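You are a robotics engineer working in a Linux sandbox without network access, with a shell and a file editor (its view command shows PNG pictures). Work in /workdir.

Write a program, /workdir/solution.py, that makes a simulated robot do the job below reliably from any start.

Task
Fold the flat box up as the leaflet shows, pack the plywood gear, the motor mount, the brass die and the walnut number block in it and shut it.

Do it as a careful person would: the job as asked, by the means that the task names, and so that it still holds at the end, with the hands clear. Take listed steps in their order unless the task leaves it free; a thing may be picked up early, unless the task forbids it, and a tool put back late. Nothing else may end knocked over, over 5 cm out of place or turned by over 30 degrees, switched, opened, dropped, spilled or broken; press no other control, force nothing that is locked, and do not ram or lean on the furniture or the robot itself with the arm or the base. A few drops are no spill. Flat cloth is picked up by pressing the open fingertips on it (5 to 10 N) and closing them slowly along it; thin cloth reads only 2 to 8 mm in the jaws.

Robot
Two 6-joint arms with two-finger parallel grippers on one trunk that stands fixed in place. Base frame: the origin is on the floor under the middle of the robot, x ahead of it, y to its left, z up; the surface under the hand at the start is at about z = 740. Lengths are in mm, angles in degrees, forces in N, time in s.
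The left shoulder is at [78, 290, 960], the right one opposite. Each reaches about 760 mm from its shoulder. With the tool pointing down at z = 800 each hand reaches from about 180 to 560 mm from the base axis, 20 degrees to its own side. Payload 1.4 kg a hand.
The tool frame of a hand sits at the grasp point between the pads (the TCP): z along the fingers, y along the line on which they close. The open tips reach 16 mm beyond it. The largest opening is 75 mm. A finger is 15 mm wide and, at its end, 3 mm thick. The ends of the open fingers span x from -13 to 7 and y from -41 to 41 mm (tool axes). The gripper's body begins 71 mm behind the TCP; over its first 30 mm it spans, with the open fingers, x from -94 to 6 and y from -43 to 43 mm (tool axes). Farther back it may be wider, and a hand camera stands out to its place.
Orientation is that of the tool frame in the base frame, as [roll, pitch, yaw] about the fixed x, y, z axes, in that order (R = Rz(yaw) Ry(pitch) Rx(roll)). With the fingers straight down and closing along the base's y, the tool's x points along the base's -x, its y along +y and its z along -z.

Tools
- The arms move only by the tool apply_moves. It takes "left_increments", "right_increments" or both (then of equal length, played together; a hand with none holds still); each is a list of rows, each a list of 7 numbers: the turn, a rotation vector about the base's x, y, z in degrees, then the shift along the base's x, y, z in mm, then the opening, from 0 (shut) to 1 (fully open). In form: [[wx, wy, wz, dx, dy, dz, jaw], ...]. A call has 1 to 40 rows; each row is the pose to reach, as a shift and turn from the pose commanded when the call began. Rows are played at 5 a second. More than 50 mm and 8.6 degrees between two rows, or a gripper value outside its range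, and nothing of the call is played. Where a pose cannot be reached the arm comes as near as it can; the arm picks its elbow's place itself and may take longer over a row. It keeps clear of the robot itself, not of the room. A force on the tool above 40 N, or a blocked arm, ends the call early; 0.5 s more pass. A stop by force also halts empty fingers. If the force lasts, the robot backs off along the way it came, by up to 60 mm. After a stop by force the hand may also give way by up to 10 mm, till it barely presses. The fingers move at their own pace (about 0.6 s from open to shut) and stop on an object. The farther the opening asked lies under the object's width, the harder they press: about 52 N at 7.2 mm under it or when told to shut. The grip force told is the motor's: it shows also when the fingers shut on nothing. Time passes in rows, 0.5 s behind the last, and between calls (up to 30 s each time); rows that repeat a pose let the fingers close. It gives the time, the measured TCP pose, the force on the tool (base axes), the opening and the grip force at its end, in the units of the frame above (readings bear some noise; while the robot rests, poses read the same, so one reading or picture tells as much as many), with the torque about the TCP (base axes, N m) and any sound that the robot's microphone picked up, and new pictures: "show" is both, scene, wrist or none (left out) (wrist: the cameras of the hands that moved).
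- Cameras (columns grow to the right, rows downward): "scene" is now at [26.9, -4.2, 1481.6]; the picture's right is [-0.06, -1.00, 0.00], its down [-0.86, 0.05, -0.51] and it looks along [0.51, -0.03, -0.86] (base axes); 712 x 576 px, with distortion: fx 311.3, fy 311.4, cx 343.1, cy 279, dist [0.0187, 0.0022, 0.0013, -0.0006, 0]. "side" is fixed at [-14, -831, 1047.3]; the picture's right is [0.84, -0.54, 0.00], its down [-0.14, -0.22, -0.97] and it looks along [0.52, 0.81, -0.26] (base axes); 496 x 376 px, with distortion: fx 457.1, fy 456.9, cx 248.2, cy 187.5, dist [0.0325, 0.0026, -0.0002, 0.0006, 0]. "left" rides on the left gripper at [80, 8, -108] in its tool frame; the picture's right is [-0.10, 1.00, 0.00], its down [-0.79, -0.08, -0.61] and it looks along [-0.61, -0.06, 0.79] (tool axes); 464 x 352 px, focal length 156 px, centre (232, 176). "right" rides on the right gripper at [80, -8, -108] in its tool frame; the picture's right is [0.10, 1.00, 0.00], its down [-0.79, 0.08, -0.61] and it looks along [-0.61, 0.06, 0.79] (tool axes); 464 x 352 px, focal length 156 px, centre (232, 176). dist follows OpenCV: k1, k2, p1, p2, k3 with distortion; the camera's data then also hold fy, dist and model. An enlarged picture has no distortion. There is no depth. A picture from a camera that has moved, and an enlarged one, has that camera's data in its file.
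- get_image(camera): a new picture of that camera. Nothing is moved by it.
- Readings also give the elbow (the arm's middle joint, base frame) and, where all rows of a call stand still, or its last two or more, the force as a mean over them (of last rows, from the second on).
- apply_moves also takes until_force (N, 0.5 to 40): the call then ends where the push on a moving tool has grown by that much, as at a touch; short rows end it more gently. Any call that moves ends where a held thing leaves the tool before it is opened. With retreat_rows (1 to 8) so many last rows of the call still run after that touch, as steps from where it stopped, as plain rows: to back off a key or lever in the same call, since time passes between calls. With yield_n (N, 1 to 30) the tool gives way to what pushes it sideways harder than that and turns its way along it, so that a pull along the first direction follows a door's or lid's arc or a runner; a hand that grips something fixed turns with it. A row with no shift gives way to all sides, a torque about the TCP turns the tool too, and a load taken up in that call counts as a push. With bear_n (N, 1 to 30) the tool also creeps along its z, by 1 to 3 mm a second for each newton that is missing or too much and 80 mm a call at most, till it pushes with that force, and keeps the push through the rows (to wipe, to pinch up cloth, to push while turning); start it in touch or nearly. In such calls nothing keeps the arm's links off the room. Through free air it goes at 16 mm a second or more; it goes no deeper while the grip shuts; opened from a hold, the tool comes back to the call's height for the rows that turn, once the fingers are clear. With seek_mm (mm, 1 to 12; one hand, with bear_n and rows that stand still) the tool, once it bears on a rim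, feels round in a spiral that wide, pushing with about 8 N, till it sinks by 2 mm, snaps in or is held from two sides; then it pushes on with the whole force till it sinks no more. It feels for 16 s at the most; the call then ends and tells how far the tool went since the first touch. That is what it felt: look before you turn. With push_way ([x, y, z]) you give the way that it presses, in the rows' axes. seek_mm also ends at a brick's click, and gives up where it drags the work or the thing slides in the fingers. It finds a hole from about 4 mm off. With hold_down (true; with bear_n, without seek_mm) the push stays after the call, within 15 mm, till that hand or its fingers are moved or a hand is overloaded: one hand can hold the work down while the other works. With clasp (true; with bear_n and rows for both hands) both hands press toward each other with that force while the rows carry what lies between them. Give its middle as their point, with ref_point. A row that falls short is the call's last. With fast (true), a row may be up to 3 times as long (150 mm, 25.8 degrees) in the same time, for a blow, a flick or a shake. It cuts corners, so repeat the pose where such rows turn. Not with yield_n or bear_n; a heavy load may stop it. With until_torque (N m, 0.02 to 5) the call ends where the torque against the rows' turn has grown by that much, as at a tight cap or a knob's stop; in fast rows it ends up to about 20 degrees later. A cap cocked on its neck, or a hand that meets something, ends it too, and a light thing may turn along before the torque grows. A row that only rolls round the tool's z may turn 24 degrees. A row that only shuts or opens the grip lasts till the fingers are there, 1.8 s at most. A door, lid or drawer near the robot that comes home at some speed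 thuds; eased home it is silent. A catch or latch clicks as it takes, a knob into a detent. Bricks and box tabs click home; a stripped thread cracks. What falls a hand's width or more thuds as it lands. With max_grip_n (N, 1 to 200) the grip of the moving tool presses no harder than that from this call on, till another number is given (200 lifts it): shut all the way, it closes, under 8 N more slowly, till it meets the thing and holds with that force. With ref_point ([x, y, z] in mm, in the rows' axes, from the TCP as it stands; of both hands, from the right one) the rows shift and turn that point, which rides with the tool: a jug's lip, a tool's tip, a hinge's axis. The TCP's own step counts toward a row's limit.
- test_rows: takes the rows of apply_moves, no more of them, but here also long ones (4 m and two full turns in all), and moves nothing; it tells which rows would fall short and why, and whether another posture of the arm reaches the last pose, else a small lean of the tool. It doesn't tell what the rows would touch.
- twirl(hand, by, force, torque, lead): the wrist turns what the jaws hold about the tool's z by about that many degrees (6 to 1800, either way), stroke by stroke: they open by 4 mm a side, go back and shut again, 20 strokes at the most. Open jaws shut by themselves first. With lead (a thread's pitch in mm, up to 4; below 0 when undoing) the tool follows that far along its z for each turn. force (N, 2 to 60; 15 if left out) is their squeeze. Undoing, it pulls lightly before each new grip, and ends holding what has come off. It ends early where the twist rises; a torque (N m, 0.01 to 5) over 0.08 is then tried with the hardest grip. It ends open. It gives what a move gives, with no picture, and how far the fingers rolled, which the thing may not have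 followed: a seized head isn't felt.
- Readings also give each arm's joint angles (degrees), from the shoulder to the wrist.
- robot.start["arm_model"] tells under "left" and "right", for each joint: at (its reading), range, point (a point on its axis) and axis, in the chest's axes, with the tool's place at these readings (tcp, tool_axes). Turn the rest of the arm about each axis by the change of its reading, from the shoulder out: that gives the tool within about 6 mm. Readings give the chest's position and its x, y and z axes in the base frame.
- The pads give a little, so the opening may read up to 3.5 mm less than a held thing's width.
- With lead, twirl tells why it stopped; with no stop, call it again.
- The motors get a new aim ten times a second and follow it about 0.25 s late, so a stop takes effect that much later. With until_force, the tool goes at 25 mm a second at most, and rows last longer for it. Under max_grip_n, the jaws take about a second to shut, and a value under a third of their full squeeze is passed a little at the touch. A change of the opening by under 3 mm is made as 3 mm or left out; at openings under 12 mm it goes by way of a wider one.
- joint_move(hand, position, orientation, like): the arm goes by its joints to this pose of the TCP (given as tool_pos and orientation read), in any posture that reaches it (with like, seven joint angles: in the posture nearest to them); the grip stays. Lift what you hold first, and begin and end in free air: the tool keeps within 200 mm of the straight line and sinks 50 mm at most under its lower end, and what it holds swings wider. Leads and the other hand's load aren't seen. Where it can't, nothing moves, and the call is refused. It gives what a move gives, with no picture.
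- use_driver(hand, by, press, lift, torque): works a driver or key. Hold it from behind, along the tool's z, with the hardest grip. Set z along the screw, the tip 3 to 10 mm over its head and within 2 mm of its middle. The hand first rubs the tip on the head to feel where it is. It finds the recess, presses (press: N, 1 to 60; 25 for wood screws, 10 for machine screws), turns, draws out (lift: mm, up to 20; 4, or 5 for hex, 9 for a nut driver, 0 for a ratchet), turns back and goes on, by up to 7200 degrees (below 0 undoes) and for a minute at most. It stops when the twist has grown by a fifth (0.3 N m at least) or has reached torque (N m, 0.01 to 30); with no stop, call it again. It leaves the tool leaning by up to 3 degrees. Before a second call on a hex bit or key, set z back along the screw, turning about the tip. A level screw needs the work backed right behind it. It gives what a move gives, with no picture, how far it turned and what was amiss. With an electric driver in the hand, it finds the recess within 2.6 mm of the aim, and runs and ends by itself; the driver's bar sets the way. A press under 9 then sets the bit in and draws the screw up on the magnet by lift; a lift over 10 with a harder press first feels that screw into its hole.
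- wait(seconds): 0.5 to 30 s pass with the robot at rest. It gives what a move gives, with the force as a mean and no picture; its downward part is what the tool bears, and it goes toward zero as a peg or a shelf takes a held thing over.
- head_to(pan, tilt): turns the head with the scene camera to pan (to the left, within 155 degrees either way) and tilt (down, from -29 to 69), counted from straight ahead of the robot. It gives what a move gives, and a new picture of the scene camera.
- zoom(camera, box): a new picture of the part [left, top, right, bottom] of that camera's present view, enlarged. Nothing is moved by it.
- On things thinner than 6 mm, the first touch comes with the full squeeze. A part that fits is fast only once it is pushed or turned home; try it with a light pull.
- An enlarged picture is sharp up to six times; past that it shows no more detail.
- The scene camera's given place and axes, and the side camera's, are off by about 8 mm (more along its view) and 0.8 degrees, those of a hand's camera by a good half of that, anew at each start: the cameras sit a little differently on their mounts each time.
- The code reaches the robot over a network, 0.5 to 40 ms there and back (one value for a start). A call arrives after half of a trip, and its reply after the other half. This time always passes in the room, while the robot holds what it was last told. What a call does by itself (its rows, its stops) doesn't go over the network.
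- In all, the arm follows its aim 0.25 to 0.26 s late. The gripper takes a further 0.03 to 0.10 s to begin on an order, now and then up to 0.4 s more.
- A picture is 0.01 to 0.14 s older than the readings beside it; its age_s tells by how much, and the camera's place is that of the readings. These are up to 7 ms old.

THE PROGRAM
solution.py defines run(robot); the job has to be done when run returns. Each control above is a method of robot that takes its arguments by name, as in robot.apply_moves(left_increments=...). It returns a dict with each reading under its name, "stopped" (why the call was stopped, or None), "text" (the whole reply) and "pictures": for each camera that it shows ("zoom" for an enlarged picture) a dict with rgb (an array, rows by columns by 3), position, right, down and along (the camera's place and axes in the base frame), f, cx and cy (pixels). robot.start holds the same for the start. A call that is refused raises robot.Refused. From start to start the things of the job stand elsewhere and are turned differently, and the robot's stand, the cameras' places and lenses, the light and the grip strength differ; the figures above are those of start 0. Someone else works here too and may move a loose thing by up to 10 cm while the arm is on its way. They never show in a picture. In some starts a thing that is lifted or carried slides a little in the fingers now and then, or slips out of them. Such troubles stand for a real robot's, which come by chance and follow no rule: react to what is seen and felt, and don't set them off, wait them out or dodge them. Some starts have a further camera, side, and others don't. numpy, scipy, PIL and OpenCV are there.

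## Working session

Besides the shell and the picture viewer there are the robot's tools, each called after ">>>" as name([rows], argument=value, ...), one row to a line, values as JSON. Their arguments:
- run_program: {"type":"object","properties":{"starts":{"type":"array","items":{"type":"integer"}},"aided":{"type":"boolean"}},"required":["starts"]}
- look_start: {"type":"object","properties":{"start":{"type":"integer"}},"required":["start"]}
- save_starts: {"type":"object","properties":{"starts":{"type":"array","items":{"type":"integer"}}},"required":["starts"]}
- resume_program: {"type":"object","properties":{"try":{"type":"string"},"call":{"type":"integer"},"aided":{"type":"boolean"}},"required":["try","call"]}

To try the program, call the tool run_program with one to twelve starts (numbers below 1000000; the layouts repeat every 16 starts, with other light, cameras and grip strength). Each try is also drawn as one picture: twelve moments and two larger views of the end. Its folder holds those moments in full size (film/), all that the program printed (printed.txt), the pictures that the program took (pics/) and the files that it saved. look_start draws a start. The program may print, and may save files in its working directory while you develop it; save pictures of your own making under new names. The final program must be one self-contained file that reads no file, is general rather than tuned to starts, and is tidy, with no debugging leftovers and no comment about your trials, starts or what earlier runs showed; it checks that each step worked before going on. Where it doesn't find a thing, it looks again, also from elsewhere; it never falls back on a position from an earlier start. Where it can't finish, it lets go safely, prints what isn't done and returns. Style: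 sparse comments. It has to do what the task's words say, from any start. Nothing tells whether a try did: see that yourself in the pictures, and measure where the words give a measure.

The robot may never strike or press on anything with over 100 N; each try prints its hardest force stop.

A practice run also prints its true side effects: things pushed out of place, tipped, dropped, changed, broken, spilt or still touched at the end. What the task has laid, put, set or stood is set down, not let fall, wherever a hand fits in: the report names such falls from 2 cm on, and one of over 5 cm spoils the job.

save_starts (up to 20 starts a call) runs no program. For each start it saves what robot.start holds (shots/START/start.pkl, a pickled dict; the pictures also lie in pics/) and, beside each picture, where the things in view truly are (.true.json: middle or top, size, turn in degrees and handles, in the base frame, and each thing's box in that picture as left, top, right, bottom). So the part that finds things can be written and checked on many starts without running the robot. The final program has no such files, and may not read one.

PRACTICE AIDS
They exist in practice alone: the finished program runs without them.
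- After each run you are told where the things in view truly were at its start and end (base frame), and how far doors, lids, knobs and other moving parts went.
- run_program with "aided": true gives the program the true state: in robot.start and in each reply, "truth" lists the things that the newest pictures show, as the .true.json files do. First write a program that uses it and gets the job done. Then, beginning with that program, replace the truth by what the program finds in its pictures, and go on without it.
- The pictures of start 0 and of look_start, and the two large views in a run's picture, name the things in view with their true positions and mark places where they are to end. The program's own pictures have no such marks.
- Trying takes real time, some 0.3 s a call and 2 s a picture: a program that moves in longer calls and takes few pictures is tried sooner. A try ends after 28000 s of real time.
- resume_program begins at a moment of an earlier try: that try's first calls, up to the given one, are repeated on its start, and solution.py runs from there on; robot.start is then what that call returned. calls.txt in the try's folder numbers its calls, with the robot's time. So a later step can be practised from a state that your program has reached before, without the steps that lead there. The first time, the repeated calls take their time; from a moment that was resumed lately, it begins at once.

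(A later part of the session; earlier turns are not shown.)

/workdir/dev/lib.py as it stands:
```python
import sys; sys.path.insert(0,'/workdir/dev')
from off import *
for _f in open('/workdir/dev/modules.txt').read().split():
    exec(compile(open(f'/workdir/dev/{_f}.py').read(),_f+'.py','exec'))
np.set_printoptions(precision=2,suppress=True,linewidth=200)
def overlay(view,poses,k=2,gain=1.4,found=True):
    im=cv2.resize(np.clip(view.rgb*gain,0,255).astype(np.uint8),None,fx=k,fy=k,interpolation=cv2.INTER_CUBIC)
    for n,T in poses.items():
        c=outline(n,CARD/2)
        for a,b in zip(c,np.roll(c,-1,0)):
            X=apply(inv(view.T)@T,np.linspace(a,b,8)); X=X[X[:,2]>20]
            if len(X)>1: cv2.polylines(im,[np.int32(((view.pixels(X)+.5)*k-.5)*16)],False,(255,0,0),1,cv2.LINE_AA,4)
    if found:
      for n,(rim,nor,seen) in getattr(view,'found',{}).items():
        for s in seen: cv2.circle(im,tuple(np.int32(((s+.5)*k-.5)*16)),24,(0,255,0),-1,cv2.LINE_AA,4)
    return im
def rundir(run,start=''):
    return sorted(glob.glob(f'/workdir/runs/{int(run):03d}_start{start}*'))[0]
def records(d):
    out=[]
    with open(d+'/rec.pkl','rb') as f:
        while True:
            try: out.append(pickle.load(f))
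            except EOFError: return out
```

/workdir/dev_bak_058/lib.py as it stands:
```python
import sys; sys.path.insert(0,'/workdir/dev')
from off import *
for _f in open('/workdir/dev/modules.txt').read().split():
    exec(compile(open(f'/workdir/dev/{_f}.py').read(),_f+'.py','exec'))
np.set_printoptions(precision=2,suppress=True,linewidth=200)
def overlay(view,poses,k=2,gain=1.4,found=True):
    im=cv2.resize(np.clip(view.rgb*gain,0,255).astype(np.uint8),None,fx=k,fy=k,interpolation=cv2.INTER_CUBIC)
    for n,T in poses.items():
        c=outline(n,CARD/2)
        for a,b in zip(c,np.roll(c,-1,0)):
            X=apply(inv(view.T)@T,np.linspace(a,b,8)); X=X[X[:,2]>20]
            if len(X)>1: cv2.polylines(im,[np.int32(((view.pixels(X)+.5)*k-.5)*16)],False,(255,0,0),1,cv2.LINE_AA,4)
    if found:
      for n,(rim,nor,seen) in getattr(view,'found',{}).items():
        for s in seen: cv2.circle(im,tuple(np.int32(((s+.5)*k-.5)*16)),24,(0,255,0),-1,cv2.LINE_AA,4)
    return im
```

```bash
cd /workdir/dev; cat motion.py; sed -n 150,280p plan.py
```

```text
class Trouble(Exception):
    pass


class Mishap(Trouble):
    """A step went wrong, but can be tried again."""


class Shortfall(Mishap):
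    pass


def blend(A, B, t):
    return pose(rot(rotvec(B[:3, :3] @ A[:3, :3].T) * t) @ A[:3, :3], A[:3, 3] * (1 - t) + B[:3, 3] * t)


def strides(A, B, mm, degrees):
    return max(np.linalg.norm(B[:3, 3] - A[:3, 3]) / mm, np.linalg.norm(rotvec(B[:3, :3] @ A[:3, :3].T)) / degrees)


def line(A, B, mm, degrees, least=1):
    n = int(np.ceil(max(strides(A, B, mm, degrees), least, 1)))
    return [blend(A, B, (i + 1) / n) for i in range(n)]


def measured_pose(reading, side):
    return pose(Rotation.from_euler('xyz', reading[side + '_orientation'], degrees=True).as_matrix(), reading[side + '_tool_pos'])


class Arm:
    """Keeps the commanded pose and learns how far each joint trails it through friction."""
    most_lean, in_step = 7.5, True

    def __init__(self, side, belief, reading):
        self.side, self.belief = side, belief
        self.read(reading)
        self.restart()
        self.command = measured_pose(reading, side)
        self.weights = np.array([np.diag([2.0, 60.0, 4.0])] * 6)
        self.sums = np.array([W @ (band, slope, 0) for W, band, slope in
                              zip(self.weights, (0.3, 1.3, 1.1, 1.1, 0.8, 0.7), (0, 0.12, 0.2, 0, 0, 0))])

    def read(self, reading):
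        self.q = np.delete(np.array(reading[self.side + '_joint angles'], float), 2)
        self.width = reading[self.side + '_gripper_width']

    def restart(self):
        self.aim, self.way, self.jaw = self.q.copy(), np.zeros(6), min(self.width / 75, 1)
        self.push, self.load = np.zeros(3), np.zeros(6)

    def lag(self):
        return self.q - ik(self.side, self.command)[0]

    def features(self, q, way):
        return np.c_[-way, -way * joint_loads(self.side, q), np.ones(6)]

    def expected_lag(self, q, way):
        return (self.features(q, way) * np.linalg.solve(self.weights, self.sums[..., None])[..., 0]).sum(1)

    def learn(self, moved):
        self.in_step &= np.abs((self.lag() - self.expected_lag(self.q, self.way)) * moved).max() < 2.5
        for j, (f, lag) in enumerate(zip(self.features(self.q, self.way), self.lag())):
            if moved[j] and self.in_step:
                self.weights[j] += 4 * np.outer(f, f)
                self.sums[j] += 4 * f * lag

    def tool(self):
        return true_tool(self.side, self.belief[self.side], self.q, self.lag())

    def aimed(self):
        return true_tool(self.side, self.belief[self.side], self.aim, -self.way)

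    def joints(self, T, way=np.zeros(6)):
        q = ik(self.side, T)[0]
        for _ in range(3):
            q = ik(self.side, T @ inv(true_tool(self.side, self.belief[self.side], q, -way)) @ fk(self.side, q))[0]
        return q

    def insist(self, goal, limit, upward=True):
        """Leans harder toward a pose, up to this force. Gives how far the fingertips are from it."""
        give = compliance(self.side, self.aim)[:, :3]
        error = apply(goal, TIP) - apply(self.tool(), TIP)
        if error[2] > 0 and not upward:
            self.load[2] = error[2] = 0
        distance = np.linalg.norm(error) + 1e-6
        softness = 1000 * (give.T * STIFFNESS) @ np.radians(give) + 0.7 * np.eye(3)
        self.load[:3] += np.linalg.solve(softness, error) * max(1 - 1.5 / distance, 0)
        self.load /= max(1, np.linalg.norm(self.load) / limit, np.abs(give @ self.load[:3]).max() / self.most_lean)
        return distance

    def commands(self, path, pushes):
        """For each true pose, what to command so that the tips get there despite friction, and push as asked."""
        commands, self.run = [], np.zeros(6)
        for T, push in zip(path, pushes):
            change = self.joints(T, self.way) - self.aim
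            way = np.where(np.abs(change) > 0.08, np.sign(change), self.way)
            self.run = np.where(way == self.way, self.run, 0) + np.abs(change)
            self.way, self.aim, self.push = way, self.joints(T, way), push
            lean = compliance(self.side, self.aim) @ (self.load + np.r_[push, 0, 0, 0])
            q = self.aim - self.expected_lag(self.aim, way) + lean / max(1, np.abs(lean).max() / self.most_lean)
            q = np.clip(q, Q_LOW + 1.5, Q_HIGH - 1.5)
            q[2] = max(q[2], FORE_BEND + 3)
            commands.append(fk(self.side, q))
        return commands


class Rig:
    """The robot, with poses given and told as they truly are."""
    carried, clicks = None, 0

    def __init__(self, robot):
        self.robot = robot
        self.gains = {name: colour_gains(name, robot.start['pictures'][name]) for name in ('scene', 'left', 'right')}
        self.belief = Belief()
        self.arms = {side: Arm(side, self.belief, robot.start) for side in SIGN}
        self.reply = robot.start

    def view(self, name, picture):
        view = View(picture, self.gains[name])
        view.name = name
        if name in SIGN:
            view.q, view.lag = self.arms[name].q, self.arms[name].lag()
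        view.T = self.belief.camera(view, self.belief[name])
        return view

    def picture(self, name):
        return self.view(name, self.robot.get_image(camera=name)['pictures'][name])

    def zoomed(self, name, box):
        return self.view(name, self.robot.zoom(camera=name, box=[int(b) for b in box])['pictures']['zoom'])

    def play(self, paths, jaws=None, pushes=None, free=False, **options):
        """Runs true tool poses, five a second. A jaw is one opening or one for each pose."""
        count = max(len(path) for path in paths.values())
        padded = lambda items: list(items) + [items[-1]] * (count - len(items))
        steps = {}
        for side, path in paths.items():
            arm = self.arms[side]
            openings = padded(np.atleast_1d((jaws or {}).get(side, arm.jaw)))
            forces = padded(np.atleast_2d((pushes or {}).get(side, np.zeros(3))))
            steps[side] = list(zip(arm.commands(padded(path), forces), openings))
        for _ in range(12):
            steps = self.send(self.short_rows(steps), options)
            if not steps:
                break
        if free:
            for side in paths:
                self.arms[side].learn(self.arms[side].run > 2.5)

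    def settle(self, side):
        """Makes the pose that a hand has got to its commanded one."""
        arm = self.arms[side]
        arm.command = measured_pose(self.reply, side)
        with suppress(self.robot.Refused):
            self.reply = self.robot.joint_move(hand=side, position=self.reply[side + '_tool_pos'], orientation=self.reply[side + '_orientation'])
            arm.in_step = True
        arm.read(self.reply)
        arm.restart()

    def short_rows(self, steps):
        rows = {side: [(self.arms[side].command, None)] for side in steps}
        for step in zip(*steps.values()):
            last = [items[-1][0] for items in rows.values()]
            n = max(1, int(np.ceil(max(strides(A, B, 48, 8.3) for A, (B, _) in zip(last, step)))))
            for items, A, (B, jaw) in zip(rows.values(), last, step):
                items += [(blend(A, B, (k + 1) / n), jaw) for k in range(n)]
        return {side: items[1:] for side, items in rows.items()}

    def send(self, rows, options):
        """Plays as many rows as fit in a call and gives those that are left. Card that yields between the jaws
        is reported as lost; that only interrupts a move, unless a part is being carried."""
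        arguments, done = {}, 40
        for side, items in rows.items():
            arm = self.arms[side]
            R, p = arm.command[:3, :3], arm.command[:3, 3]
            arguments[side + '_increments'] = [np.r_[rotvec(T[:3, :3] @ R.T), T[:3, 3] - p, np.clip(jaw, 0, 1)].tolist() for T, jaw in items[:done]]
            arm.command, arm.jaw = items[:done][-1]
        self.reply = self.robot.apply_moves(**arguments, **options)
        for arm in self.arms.values():
            arm.read(self.reply)
        stop = self.reply['stopped']
        self.clicks += len(re.findall('click', self.reply['text']))
        if not stop and 'out of reach' in self.reply['text']:
            for side in rows:
                self.settle(side)
            raise Shortfall('a pose is out of reach')
        if not stop:
            return {side: items[done:] for side, items in rows.items() if items[done:]}
        wanted = {side: rows.get(side) or [(arm.command, arm.jaw)] for side, arm in self.arms.items()}
        for side, arm in self.arms.items():
            arm.command, arm.in_step = measured_pose(self.reply, side), False
        if self.carried or 'left the tool' not in stop:
            for arm in self.arms.values():
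                arm.restart()
            raise Mishap(stop)
        done, count = int(re.search(r'\d+', stop + '1').group()) - 1, max(map(len, wanted.values()))
        return {side: (items + items[-1:] * count)[min(done, count - 1):count] for side, items in wanted.items()}
        stops = stops[slack(stops) > 4]
        length = lambda a, b: np.abs((a - b) * (1.3, 1.3, 1, 0.7, 0.6, 0.4)).max()
        stops = sorted(stops, key=lambda q: length(start, q) + length(q, goal))[:40]
        firsts, lasts = [], []
        for q in stops:
            first, last = free(start, q), free(q, goal)
            if first and last:
                return [q, goal]
            firsts += [q] * int(first)
            lasts += [q] * int(last)
        for a, b in sorted(((a, b) for a in firsts for b in lasts), key=lambda ab: length(start, ab[0]) + length(*ab) + length(ab[1], goal))[:80]:
            if free(a, b):
                return [a, b, goal]


def leanings(most, count, seed=0):
    """Orientations with the fingers within so many degrees of straight down, and their tilts."""
    rng = np.random.default_rng(seed)
    tilt, toward, yaw = most * rng.random(count) ** 0.7, rng.uniform(0, 360, count), rng.uniform(0, 360, count)
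    return turns(2, toward) @ turns(1, tilt) @ turns(2, yaw - toward) @ DOWN, tilt


def hover(T, height=78):
    return lifted(T, np.maximum(height - T[..., 2, 3] - 16 * T[..., 2, 2], 30)[..., None] * UP)


class Mover(Rig):
    """Brings the hands to where they work, round whatever is in the way."""

    def __init__(self, robot):
        super().__init__(robot)
        self.room = Room()

    def balls(self, side):
        arm = self.arms[side]
        return arm_balls(side, many_ik(side, arm.aimed()), 75 * arm.jaw)

    def try_go(self, side, goal, opening):
        """Goes to these joint angles by a free way; by a wider one if the robot balks at it."""
        arm = self.arms[side]
        if not arm.in_step and not self.carried:
            self.settle(side)
        for berth in (0, 25):
            start = many_ik(side, arm.aimed())
            widest = max(opening, 75 * arm.jaw, arm.width)
            stops = self.room.route(side, start, goal, widest, self.balls(OTHER[side]), self.belief.panels(), self.carried, berth)
            if stops is None:
                return False
            path = []
            for a, b in zip([start] + stops, stops):
                n = int(np.abs((b - a) * (1.2, 1.2, 1, 0.8, 0.8, 0.7)).max() / 5.5) + 1
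                path += [fk(side, q) for q in np.linspace(a, b, n + 1)[1:]]
            with suppress(Shortfall):
                self.play({side: path + path[-1:]}, {side: opening / 75}, free=True)
                return True
        return False

    def park(self, side, clear_of=None, parks=PARKS):
        for q in parks:
            balls = arm_balls(side, q, 75)
            spare = min(self.room.slack(balls), box_slack(balls, self.belief.panels()))
            if spare > 15 and (clear_of is None or arms_gap(balls, clear_of).min() > 35):
                if self.try_go(side, q, 75 * self.arms[side].jaw):
                    return True
        return False

    def make_room(self, way):
        if arms_gap(self.balls(OTHER[way.side]), way.balls).min() < 30:
            if not self.park(OTHER[way.side], way.balls) and not (self.park(way.side) and self.park(OTHER[way.side], way.balls)):
                raise Mishap('the arms are in each other\'s way')

    def go(self, way, step=0, opening=None, alone=True):
        """Brings a hand to a pose of its way; if it works alone, the other arm may have to give way."""
        move = lambda: self.try_go(way.side, way.q[step], way.opening[step] if opening is None else opening)
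        if not (move() or alone and self.park(OTHER[way.side], way.balls) and move() or self.park(way.side) and move()):
            raise Mishap('there is no free way for the %s hand' % way.side)

    def follow(self, side, T, opening=None, pushes=None, mm=14.0, **options):
        """Passes through these poses from where the hand is, in short rows."""
        arm = self.arms[side]
        T = np.reshape(T, (-1, 4, 4))
        opening = np.broadcast_to(75 * arm.jaw if opening is None else opening, len(T))
        pushes = np.broadcast_to(np.zeros(3) if pushes is None else pushes, (len(T), 3))
        path, jaws, forces, last = [], [], [], (arm.aimed(), 75 * arm.jaw, arm.push)
        for step in zip(T, opening, pushes):
            part = line(last[0], step[0], mm, 7, (step[1] - last[1]) / 9 * last[2].any())
            path += part
            jaws += list(np.linspace(last[1], step[1], len(part) + 1)[1:] / 75)
            forces += list(np.linspace(last[2], step[2], len(part) + 1)[1:])
            last = step
        self.play({side: path}, {side: jaws}, {side: forces}, **options)

    def force(self, side, goal, opening, limit, lag, tries=4, upward=True):
        """Goes to a pose against a load, leaning harder while the hand falls behind. Gives by how much it still does."""
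        for _ in range(tries):
            self.follow(side, goal, opening, mm=10)
            behind = self.arms[side].insist(goal, limit, upward)
            if behind < lag:
                break
        return behind

    def withdraw(self):
        """Lets go and lifts whichever hand is down at the work. A part that is still held is set down first."""
        for side, arm in self.arms.items():
            arm.load, arm.most_lean = np.zeros(6), Arm.most_lean
            for _ in range(3):
                try:
                    self.let_go(side)
                    break
                except Mishap:
                    continue
        self.carried = None

    def let_go(self, side):
        arm = self.arms[side]
        if self.carried and self.carried[0] == side and arm.width > 20:
            back, self.carried = self.carried[1], None
            high = max(arm.tool()[2, 3], back[2, 3] + 75 * (strides(arm.tool(), back, 15, 30) > 1))
            self.follow(side, [lifted(T, (high - T[2, 3]) * UP) for T in (arm.tool(), back)] + [back], 0)
        T = arm.tool()
        if apply(T, TIP)[2] < TABLE_Z + 75:
            self.play({side: [T] * 3}, {side: min(arm.width + 14, 75) / 75 * (arm.width > 1)}, max_grip_n=200)
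            self.follow(side, [lifted(T, -12 * T[:3, 2]), hover(lifted(T, -16 * T[:3, 2]), FLOOR_Z + 95)])

    def leave(self):
        self.withdraw()
        for side in SIGN:
            try:
                self.park(side)
            except Mishap:
                self.withdraw()
```

```bash
cd /workdir/dev; cat edit.py; cat r_all.py; cat olib.py | head -120; grep -n "strokes_for\|find_box\|next_steps" *.py | grep -v "^e[0-9]\|^t[0-9]" | head -30
```

```text
def sub(f,a,b,n=1):
    f='/workdir/dev/'+f
    s=open(f).read(); assert s.count(a)>=1,(f,a); open(f,'w').write(s.replace(a,b) if n==0 else s.replace(a,b,n))
def between_(f,a,b,new):
    f='/workdir/dev/'+f
    s=open(f).read(); i=s.index(a); j=s.index(b,i) if b else len(s); open(f,'w').write(s[:i]+new+s[j:])
def run(robot):
    staged(Logged(Spy(robot)))
from lib import *
import os
os.chdir('/tmp')
exec(open('/workdir/dev/hooks.py').read()); exec(open('/workdir/dev/dev.py').read())
def load(d,call):
    d=glob.glob(f'/workdir/runs/{d}*')[0]
    w=_unstate(pickle.load(open(f'{d}/state_{call}.pkl','rb')),{}); w.views=[]
    return w
def picmap(d):
    recs=records(d)
    calls=[r[1] for r in recs if r[0]=='call' and r[2] in ('get_image','zoom')]
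    pics=[p for p in sorted(glob.glob(d+'/pics/*.png'),key=lambda p:int(p.split('/')[-1].split('_')[0])) if not p.split('/')[-1].startswith('000')]
    return dict(zip(calls,pics[-len(calls):])),{r[1]:r for r in recs if r[0]=='view'}
def getview(w,maps,call):
    r=maps[1][call]; v=View(loadpic(maps[0][call]),w.gains[r[2]]); v.name,v.q,v.lag,v.call=r[2],r[3],r[4],call
    v.T=w.belief.camera(v,w.belief[v.name]); v.truth=r[5:7]
    return v
def shots(d,state,calls,k=1.5,path='/tmp/a.png',cols=3):
    w=load(d,state); maps=picmap(glob.glob(f'/workdir/runs/{d}*')[0]); ims=[]
    for c in calls:
        v=getview(w,maps,c); im=overlay(v,w.belief.panels(),k=k*464/v.size[0],found=False); cv2.putText(im,str(c),(4,18),0,0.6,(255,255,0),2); ims.append(im)
    montage(ims,min(cols,len(ims)),path)
final_v1.py:521:def find_box(view, angles, near):
final_v1.py:1363:        place, match = find_box(self.wide, belief.angles(), belief['box'][:2])
final_v1.py:1811:def next_steps(angles, tries):
final_v1.py:1850:def strokes_for(step, angles):
final_v1.py:1871:        step = (next_steps(angles, tries) or [('shut', 'lid')])[0]
final_v1.py:1872:        steps.append((step, list(strokes_for(step, angles))))
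final_v1.py:2043:            found = self.plan(strokes_for(step, self.belief.angles()), self.belief.box())
final_v1.py:2357:        while steps := next_steps(self.belief.angles(), self.tries):
fold.py:16:def next_steps(angles, tries):
fold.py:55:def strokes_for(step, angles):
fold.py:76:        step = (next_steps(angles, tries) or [('shut', 'lid')])[0]
fold.py:77:        steps.append((step, list(strokes_for(step, angles))))
fold.py:249:            found = self.plan(strokes_for(step, self.belief.angles()), self.belief.box())
pack.py:308:        while steps := next_steps(self.belief.angles(), self.tries):
vision.py:189:def find_box(view, angles, near):
watch.py:100:        place, match = find_box(self.wide, belief.angles(), belief['box'][:2])
```

```bash
cd /workdir/dev; python3 lg.py 076_start39 230 420 | cut -c1-420
```

```text
236 t566 s235 sweep front_ear+ L 15 31 settle for ('front_ear+',) m246 g3 top 6/13! inner 8/2! fe+ 8/84!?
255 t613 s254 sweep front_ear+ L 15 31 settle for ('front_ear+',) m264 g3 top 6/13! inner 8/2! fe+ 94/87!?
273 t655 s272 sweep front_ear- L 9 20 m282 g1 top 6/13! inner 8/2! fe+ 95/87!? s- 76/76 fe- 86/84 be- 86/85
287 t690 s286 straighten side+ R 16 16 m291 g0 top 6/13! inner 8/2! s+ 80/80 fe+ 95/87!?
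294 t706 s293 straighten side+ R 17 17 m297 g0 top 6/13! inner 8/2! fe+ 95/87!?
300 t714 s299 straighten side- R 16 16 m303 g0 top 5/13! fe+ 91/87! s- 84/84
306 t723 s305 roll front L 2 8 MISHAP the front wall does not roll over ['roll'] m372 g0 front 52/53 top 65/47! inner 92/28!
375 t797 s374 roll front L 6 17 >> 402 stop r 1 (L hand): 40 N MISHAP stop r 1 (L hand): 40 N ['roll', 'force'] m407 g0 top 66/50! inner 92/30!
410 t844 s409 roll front L 6 16 MISHAP the front wall does not roll over ['roll'] >> 442 L hand : row 4 (row 4: the arm would meet the other arm; short by 15.0 mm and 0.0 degrees) m445 g1 top 65/51! inner 92/30!
```

```bash
cd /workdir/dev; python3 lg.py 076_start39 0 236 | cut -c1-260; python3 calls.py 076_start39 306 372 | cut -c1-230
```

```text
 locT
46 t101 surveyed 298 -309 25 e6 0 0.3 | s+ 2/0 leaflet 543 -382 gear 702 -60 mount 636 0 die 565 -193 block 605 -101 8018 523 96
47 t101 s46 prise side+ R 13 13 m53 g0 s+ 9/4!
56 t126 s55 prise side+ R 13 13 m61 g1 s+ 18/17
66 t142 s65 prise side+ R 13 13 m71 g1 s+ 33/33
76 t162 s75 prise side- R 14 14 m81 g0 s- 5/2
84 t178 s83 prise side- R 14 14 m89 g0 s- 16/15
92 t192 s91 prise side- R 14 14 m97 g0 s- 27/28
100 t205 s99 prise side- R 14 14 m105 g0 s- 39/39
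108 t218 s107 bend side- R 4 4 m113 g0 s- 83/84
116 t240 no way for [ bend side+ ]
116 t240 relocate bend side+  places 137s [(169, 16), (141, 14), (98, 9), (70, 6)]
117 t240 transfer mount R -13 -6 False @119 R mount [637. -3.] e2,0,0 @127 R mount [ 254. -625.] e8,1,1
128 t295 rake gear R 7 @130 R gear [702. -61.] e1,3,0 @132 R gear [645. -34.] e2,2,0
133 t313 s116 carry [ 380. -140.] 80.0 R 16  m138 g0 s+ 32/32
141 t329 s140 bend side+ R 16 8 m146 g0 s+ 71/71
149 t352 s148 bend side+ R 15 7 m154 g0 s+ 79/80
157 t374 no way for [ prise top ]
157 t374 relocate prise top  places 52s [(163, 16), (161, 16), (89, 9), (63, 6)]
159 t374 s158 prise top R 5 -3 m164 g0 front 2/-0
167 t420 s166 prise top R 5 -3 m172 g0 top 2/7! inner 4/0 s+ 81/80
175 t433 s174 prise top R 6 -2 m180 g0 top 0/6! inner 1/0
183 t446 s182 prise top R 3 -5 m188 g0 front -0/-0 top 5/10! inner 7/1!
191 t460 s190 prise top R 7 -1 m196 g1 front 2/-0 top 4/12! inner 5/1
201 t480 s200 prise top R 8 -0 m206 g0 top 6/13! inner 9/2!
209 t495 s208 sweep back_ear+ R 15 30 m219 g0 top 6/13! inner 8/2! s+ 77/77 be+ 89/88
222 t531 s221 sweep back_ear- R 14 25 m231 g1 top 6/13! inner 8/2! fe+ -2/-1 s- 81/80 be- 84/85
236 t566 s235 sweep front_ear+ L 15 31 settle for ('front_ear+',) m246 g3 top 6/13! inner 8/2! fe+ 8/84!?
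307 r 19 w0/0 g37 [-34, -32, 89] z [ 0.1 -0.2 -1. ] F [4 1 1] lag [ 1  2 -1  1  1 -1] 
309 r 10 w0/0 g36 [-41, -27, 0] z [ 0.1 -0.2 -1. ] F [ 0  0 25] lag [ 0 -6 -3  1 -3  0] 
310 l 16 w0/0 g38 [224, 47, 78] z [-0.7 -0.4 -0.6] F [1 0 1] lag [-1 -1  0  2  1 -1] 
312 l 7 w0/0 g38 [198, 51, 4] z [-0.7 -0.4 -0.6] F [-1  1  2] lag [ 0 -2  1  1 -1 -1] 
313 l 4 w0/0 g38 [175, 47, 2] z [-0.7 -0.4 -0.6] F [-2  4  2] lag [-1 -1  1  2 -1 -1] 
314 l 1 w0/0 g38 [165, 46, 3] z [-0.7 -0.4 -0.6] F [0 4 3] lag [-1 -1  1  2  0 -1] 
315 l 2 w0/0 g38 [153, 45, 5] z [-0.7 -0.4 -0.6] F [-2  6  4] lag [-1 -1  1  2 -1 -2] 
316 l 2 w0/0 g38 [145, 45, 15] z [-0.7 -0.4 -0.6] F [ 1  2 -4] lag [-1  2  0 -1  0 -1] 
317 l 2 w0/0 g38 [142, 45, 25] z [-0.7 -0.4 -0.6] F [ 1  2 -4] lag [-1  2  1  0  0 -2] 
318 l 2 w0/0 g38 [137, 46, 34] z [-0.7 -0.4 -0.6] F [ 1  4 -4] lag [-1  2  1  0  1 -2] 
319 l 1 w0/0 g37 [136, 45, 36] z [-0.7 -0.4 -0.6] F [ 0  4 -4] lag [-1  2  1  1  2 -2] 
320 l 1 w0/0 g38 [133, 45, 40] z [-0.7 -0.4 -0.6] F [ 1  3 -4] lag [-1  2  1  1  3 -2] 
321 l 3 w0/0 g38 [134, 46, 31] z [-0.7 -0.4 -0.6] F [1 3 2] lag [ 0 -1  0  2  3  1] 
322 l 1 w0/0 g38 [136, 46, 29] z [-0.7 -0.4 -0.6] F [1 1 3] lag [ 0 -1  0  1  1  1] 
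323 l 1 w0/0 g38 [136, 47, 28] z [-0.7 -0.4 -0.6] F [1 1 1] lag [ 0 -1  0  0  1  1] 
324 l 2 w0/0 g38 [144, 56, 1] z [-0.7 -0.4 -0.6] F [-2  2  2] lag [ 0 -1  1  1  0  1] 
325 l 1 w0/0 g38 [143, 53, 3] z [-0.7 -0.4 -0.6] F [-1  1  1] lag [0 0 1 2 0 1] 
326 l 1 w0/0 g38 [142, 51, 5] z [-0.7 -0.4 -0.6] F [-1  1  1] lag [ 1  0  1  2 -1  1] 
327 l 1 w0/0 g38 [143, 38, 6] z [-0.7 -0.4 -0.6] F [-1  3  2] lag [-1 -1  1  1 -2 -1] 
328 l 1 w0/0 g38 [141, 38, 6] z [-0.7 -0.4 -0.6] F [-1  3  1] lag [-1 -1  1  1  0 -1] 
329 l 1 w0/0 g38 [138, 38, 6] z [-0.7 -0.4 -0.6] F [0 3 2] lag [-1 -1  1  1  1 -1] 
330 l 1 w0/0 g38 [124, 48, 7] z [-0.7 -0.4 -0.6] F [-2  2  2] lag [ 0 -1  1  0  1 -1] 
331 l 2 w0/0 g38 [121, 54, 12] z [-0.7 -0.4 -0.6] F [-1  3 -2] lag [-1  2  1 -1  0 -1] 
332 l 1 w0/0 g38 [122, 54, 11] z [-0.7 -0.4 -0.6] F [-2  3 -1] lag [ 0  2  1  0 -1 -1] 
333 l 1 w0/0 g38 [121, 53, 12] z [-0.7 -0.4 -0.6] F [-2  1 -3] lag [ 0  2  1  1 -1 -1] 
334 l 2 w0/0 g38 [120, 46, 20] z [-0.7 -0.4 -0.6] F [-2  2 -4] lag [ 0  2  1  1  0 -1] 
335 l 2 w0/0 g38 [118, 45, 24] z [-0.7 -0.4 -0.6] F [ 0  3 -4] lag [-1  3  2  1  0 -2] 
336 l 1 w0/0 g38 [114, 45, 28] z [-0.7 -0.4 -0.6] F [-1  4 -4] lag [-1  2  2  2  2 -2] 
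337 l 1 w0/0 g37 [113, 45, 29] z [-0.7 -0.4 -0.6] F [-1  4 -3] lag [-1  2  2  2  2 -2] 
338 l 2 w0/0 g38 [99, 44, 37] z [-0.7 -0.4 -0.6] F [ 0  3 -5] lag [-1  3  2  2  1 -2] 
339 l 1 w0/0 g38 [86, 41, 50] z [-0.7 -0.4 -0.6] F [ 1  5 -2] lag [-1  2  2  2  2 -2] 
340 l 1 w0/0 g38 [86, 42, 49] z [-0.7 -0.4 -0.6] F [ 1  4 -2] lag [-1  1  2  1  1 -1] 
341 l 1 w0/0 g37 [86, 42, 49] z [-0.7 -0.4 -0.6] F [ 1  4 -2] lag [-1  1  2  0  1 -1] 
342 l 2 w0/0 g38 [87, 42, 53] z [-0.7 -0.4 -0.6] F [ 1  2 -3] lag [-1  2  1 -1  1 -1] 
344 l 1 w22/22 g0 [[98, 44, 44], [84, 44, 61]] z [-0.7 -0.4 -0.6] F [ 1  0 -2] lag [ 0  2  0  0  1 -1] 
345 l 1 w36/36 g0 [[102, 45, 41], [78, 44, 68]] z [-0.7 -0.4 -0.6] F [ 1  4 -2] lag [-1  2  1  1  1 -1] 
346 l 1 w46/45 g0 [[95, 45, 48], [65, 45, 83]] z [-0.7 -0.4 -0.6] F [ 1  3 -3] lag [-1  2  1  0  1 -1] 
347 l 1 w46/47 g0 [[86, 46, 49], [56, 46, 83]] z [-0.7 -0.4 -0.6] F [-1  4  2] lag [-1 -1  1 -1  0  1] 
348 l 2 w46/45 g0 [[83, 44, 54], [47, 45, 83]] z [-0.6 -0.4 -0.7] F [ 0  3 -1] lag [-1  1  1 -2 -1  1] 
349 l 1 w46/45 g0 [[84, 44, 53], [48, 44, 82]] z [-0.6 -0.4 -0.7] F [0 2 0] lag [-1  1  1 -1 -1  1] 
350 l 1 w46/45 g0 [[84, 44, 54], [48, 44, 82]] z [-0.6 -0.4 -0.7] F [0 2 2] lag [-1  0  0 -2 -2  1] 
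351 l 3 w43/43 g1 [[82, 44, 53], [44, 44, 73]] z [-0.5 -0.4 -0.8] F [-2  3  5] lag [ 0 -3  0 -3 -3  1] 
352 l 1 w43/43 g1 [[82, 44, 52], [44, 45, 72]] z [-0.5 -0.4 -0.8] F [-2  3  6] lag [ 0 -3  0 -4 -4  1] 
353 l 1 w43/43 g1 [[83, 44, 52], [45, 44, 72]] z [-0.4 -0.4 -0.8] F [-2  2  7] lag [ 0 -3 -1 -4 -4  2] 
354 l 2 w40/41 g1 [[83, 44, 51], [44, 44, 63]] z [-0.3 -0.4 -0.9] F [-3  2  8] lag [ 0 -4 -1 -5 -5  2] 
355 l 1 w40/41 g1 [[83, 45, 51], [44, 45, 63]] z [-0.3 -0.4 -0.9] F [-3  1  8] lag [ 0 -4 -1 -6 -5  2] 
356 l 1 w40/41 g1 [[83, 45, 50], [45, 45, 62]] z [-0.3 -0.4 -0.9] F [-4  1 10] lag [ 1 -4 -1 -6 -6  2] 
357 l 2 w40/38 g0 [[86, 45, 51], [47, 45, 53]] z [-0.1 -0.4 -0.9] F [-3  0 11] lag [ 1 -5 -1 -6 -6  1] 
358 l 1 w40/38 g0 [[97, 45, 49], [57, 46, 50]] z [-0.  -0.4 -0.9] F [-4  1 12] lag [ 1 -5 -1 -5 -4  1] 
359 l 1 w35/35 g1 [[95, 45, 48], [60, 45, 47]] z [ 0.  -0.4 -0.9] F [-6  2 16] lag [ 1 -6 -1 -4 -4 -1] 
360 l 1 w35/35 g1 [[95, 45, 48], [60, 45, 47]] z [ 0.  -0.4 -0.9] F [-3  1 16] lag [ 1 -7 -2 -2 -4 -1] 
361 l 1 w35/35 g0 [[94, 45, 48], [59, 45, 47]] z [ 0.  -0.4 -0.9] F [-5  2 19] lag [ 1 -7 -2 -1 -3 -1] 
362 l 1 w31/30 g7 [[95, 46, 45], [64, 46, 44]] z [ 0.1 -0.4 -0.9] F [-7  0 27] lag [ 2 -8 -5  4 -2  1] 
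363 l 1 w31/30 g8 [[95, 46, 44], [64, 45, 42]] z [ 0.1 -0.4 -0.9] F [-9  2 28] lag [ 2 -8 -5  5 -2  1] 
364 l 1 w31/30 g8 [[94, 46, 45], [62, 45, 43]] z [ 0.1 -0.4 -0.9] F [-8  2 29] lag [ 1 -8 -5  6 -1  1] 
365 l 1 w23/20 g12 [[93, 46, 43], [70, 46, 41]] z [ 0.1 -0.4 -0.9] F [-8  3 30] lag [ 1 -9 -5  8  0  0] 
366 l 1 w22/20 g12 [[92, 45, 44], [70, 45, 43]] z [ 0.1 -0.4 -0.9] F [-8  4 31] lag [ 1 -9 -4  8  0  0] 
367 l 1 w22/20 g12 [[92, 45, 44], [70, 45, 42]] z [ 0.1 -0.4 -0.9] F [-8  5 30] lag [ 1 -8 -4  9  1  0] 
368 l 8 w74/75 g0 [[119, 42, 54], [45, 42, 49]] z [ 0.1 -0.4 -0.9] F [ 0  0 -2] lag [ 0  1  1 -1 -1  1] 
369 l 3 w74/75 g0 [[119, 41, 53], [45, 41, 48]] z [ 0.1 -0.4 -0.9] F [ 1 -4 -1] lag [ 0  2  0  0 -1  1] 
370 l 4 w74/75 g0 [[119, 44, 99], [45, 43, 94]] z [ 0.1 -0.4 -0.9] F [ 0  0 -2] lag [-1  2  1 -2 -1 -1] 
371 r 4 w0/0 g37 [-39, -29, 2] z [ 0.2 -0.1 -1. ] F [ 1 -1  7] lag [ 0 -1 -1  1  0 -1] 
372 r 7 w0/0 g36 [-40, -27, 96] z [ 0.2 -0.2 -1. ] F [ 0  1 -2] lag [ 0  1  1 -1  0  1] 
```

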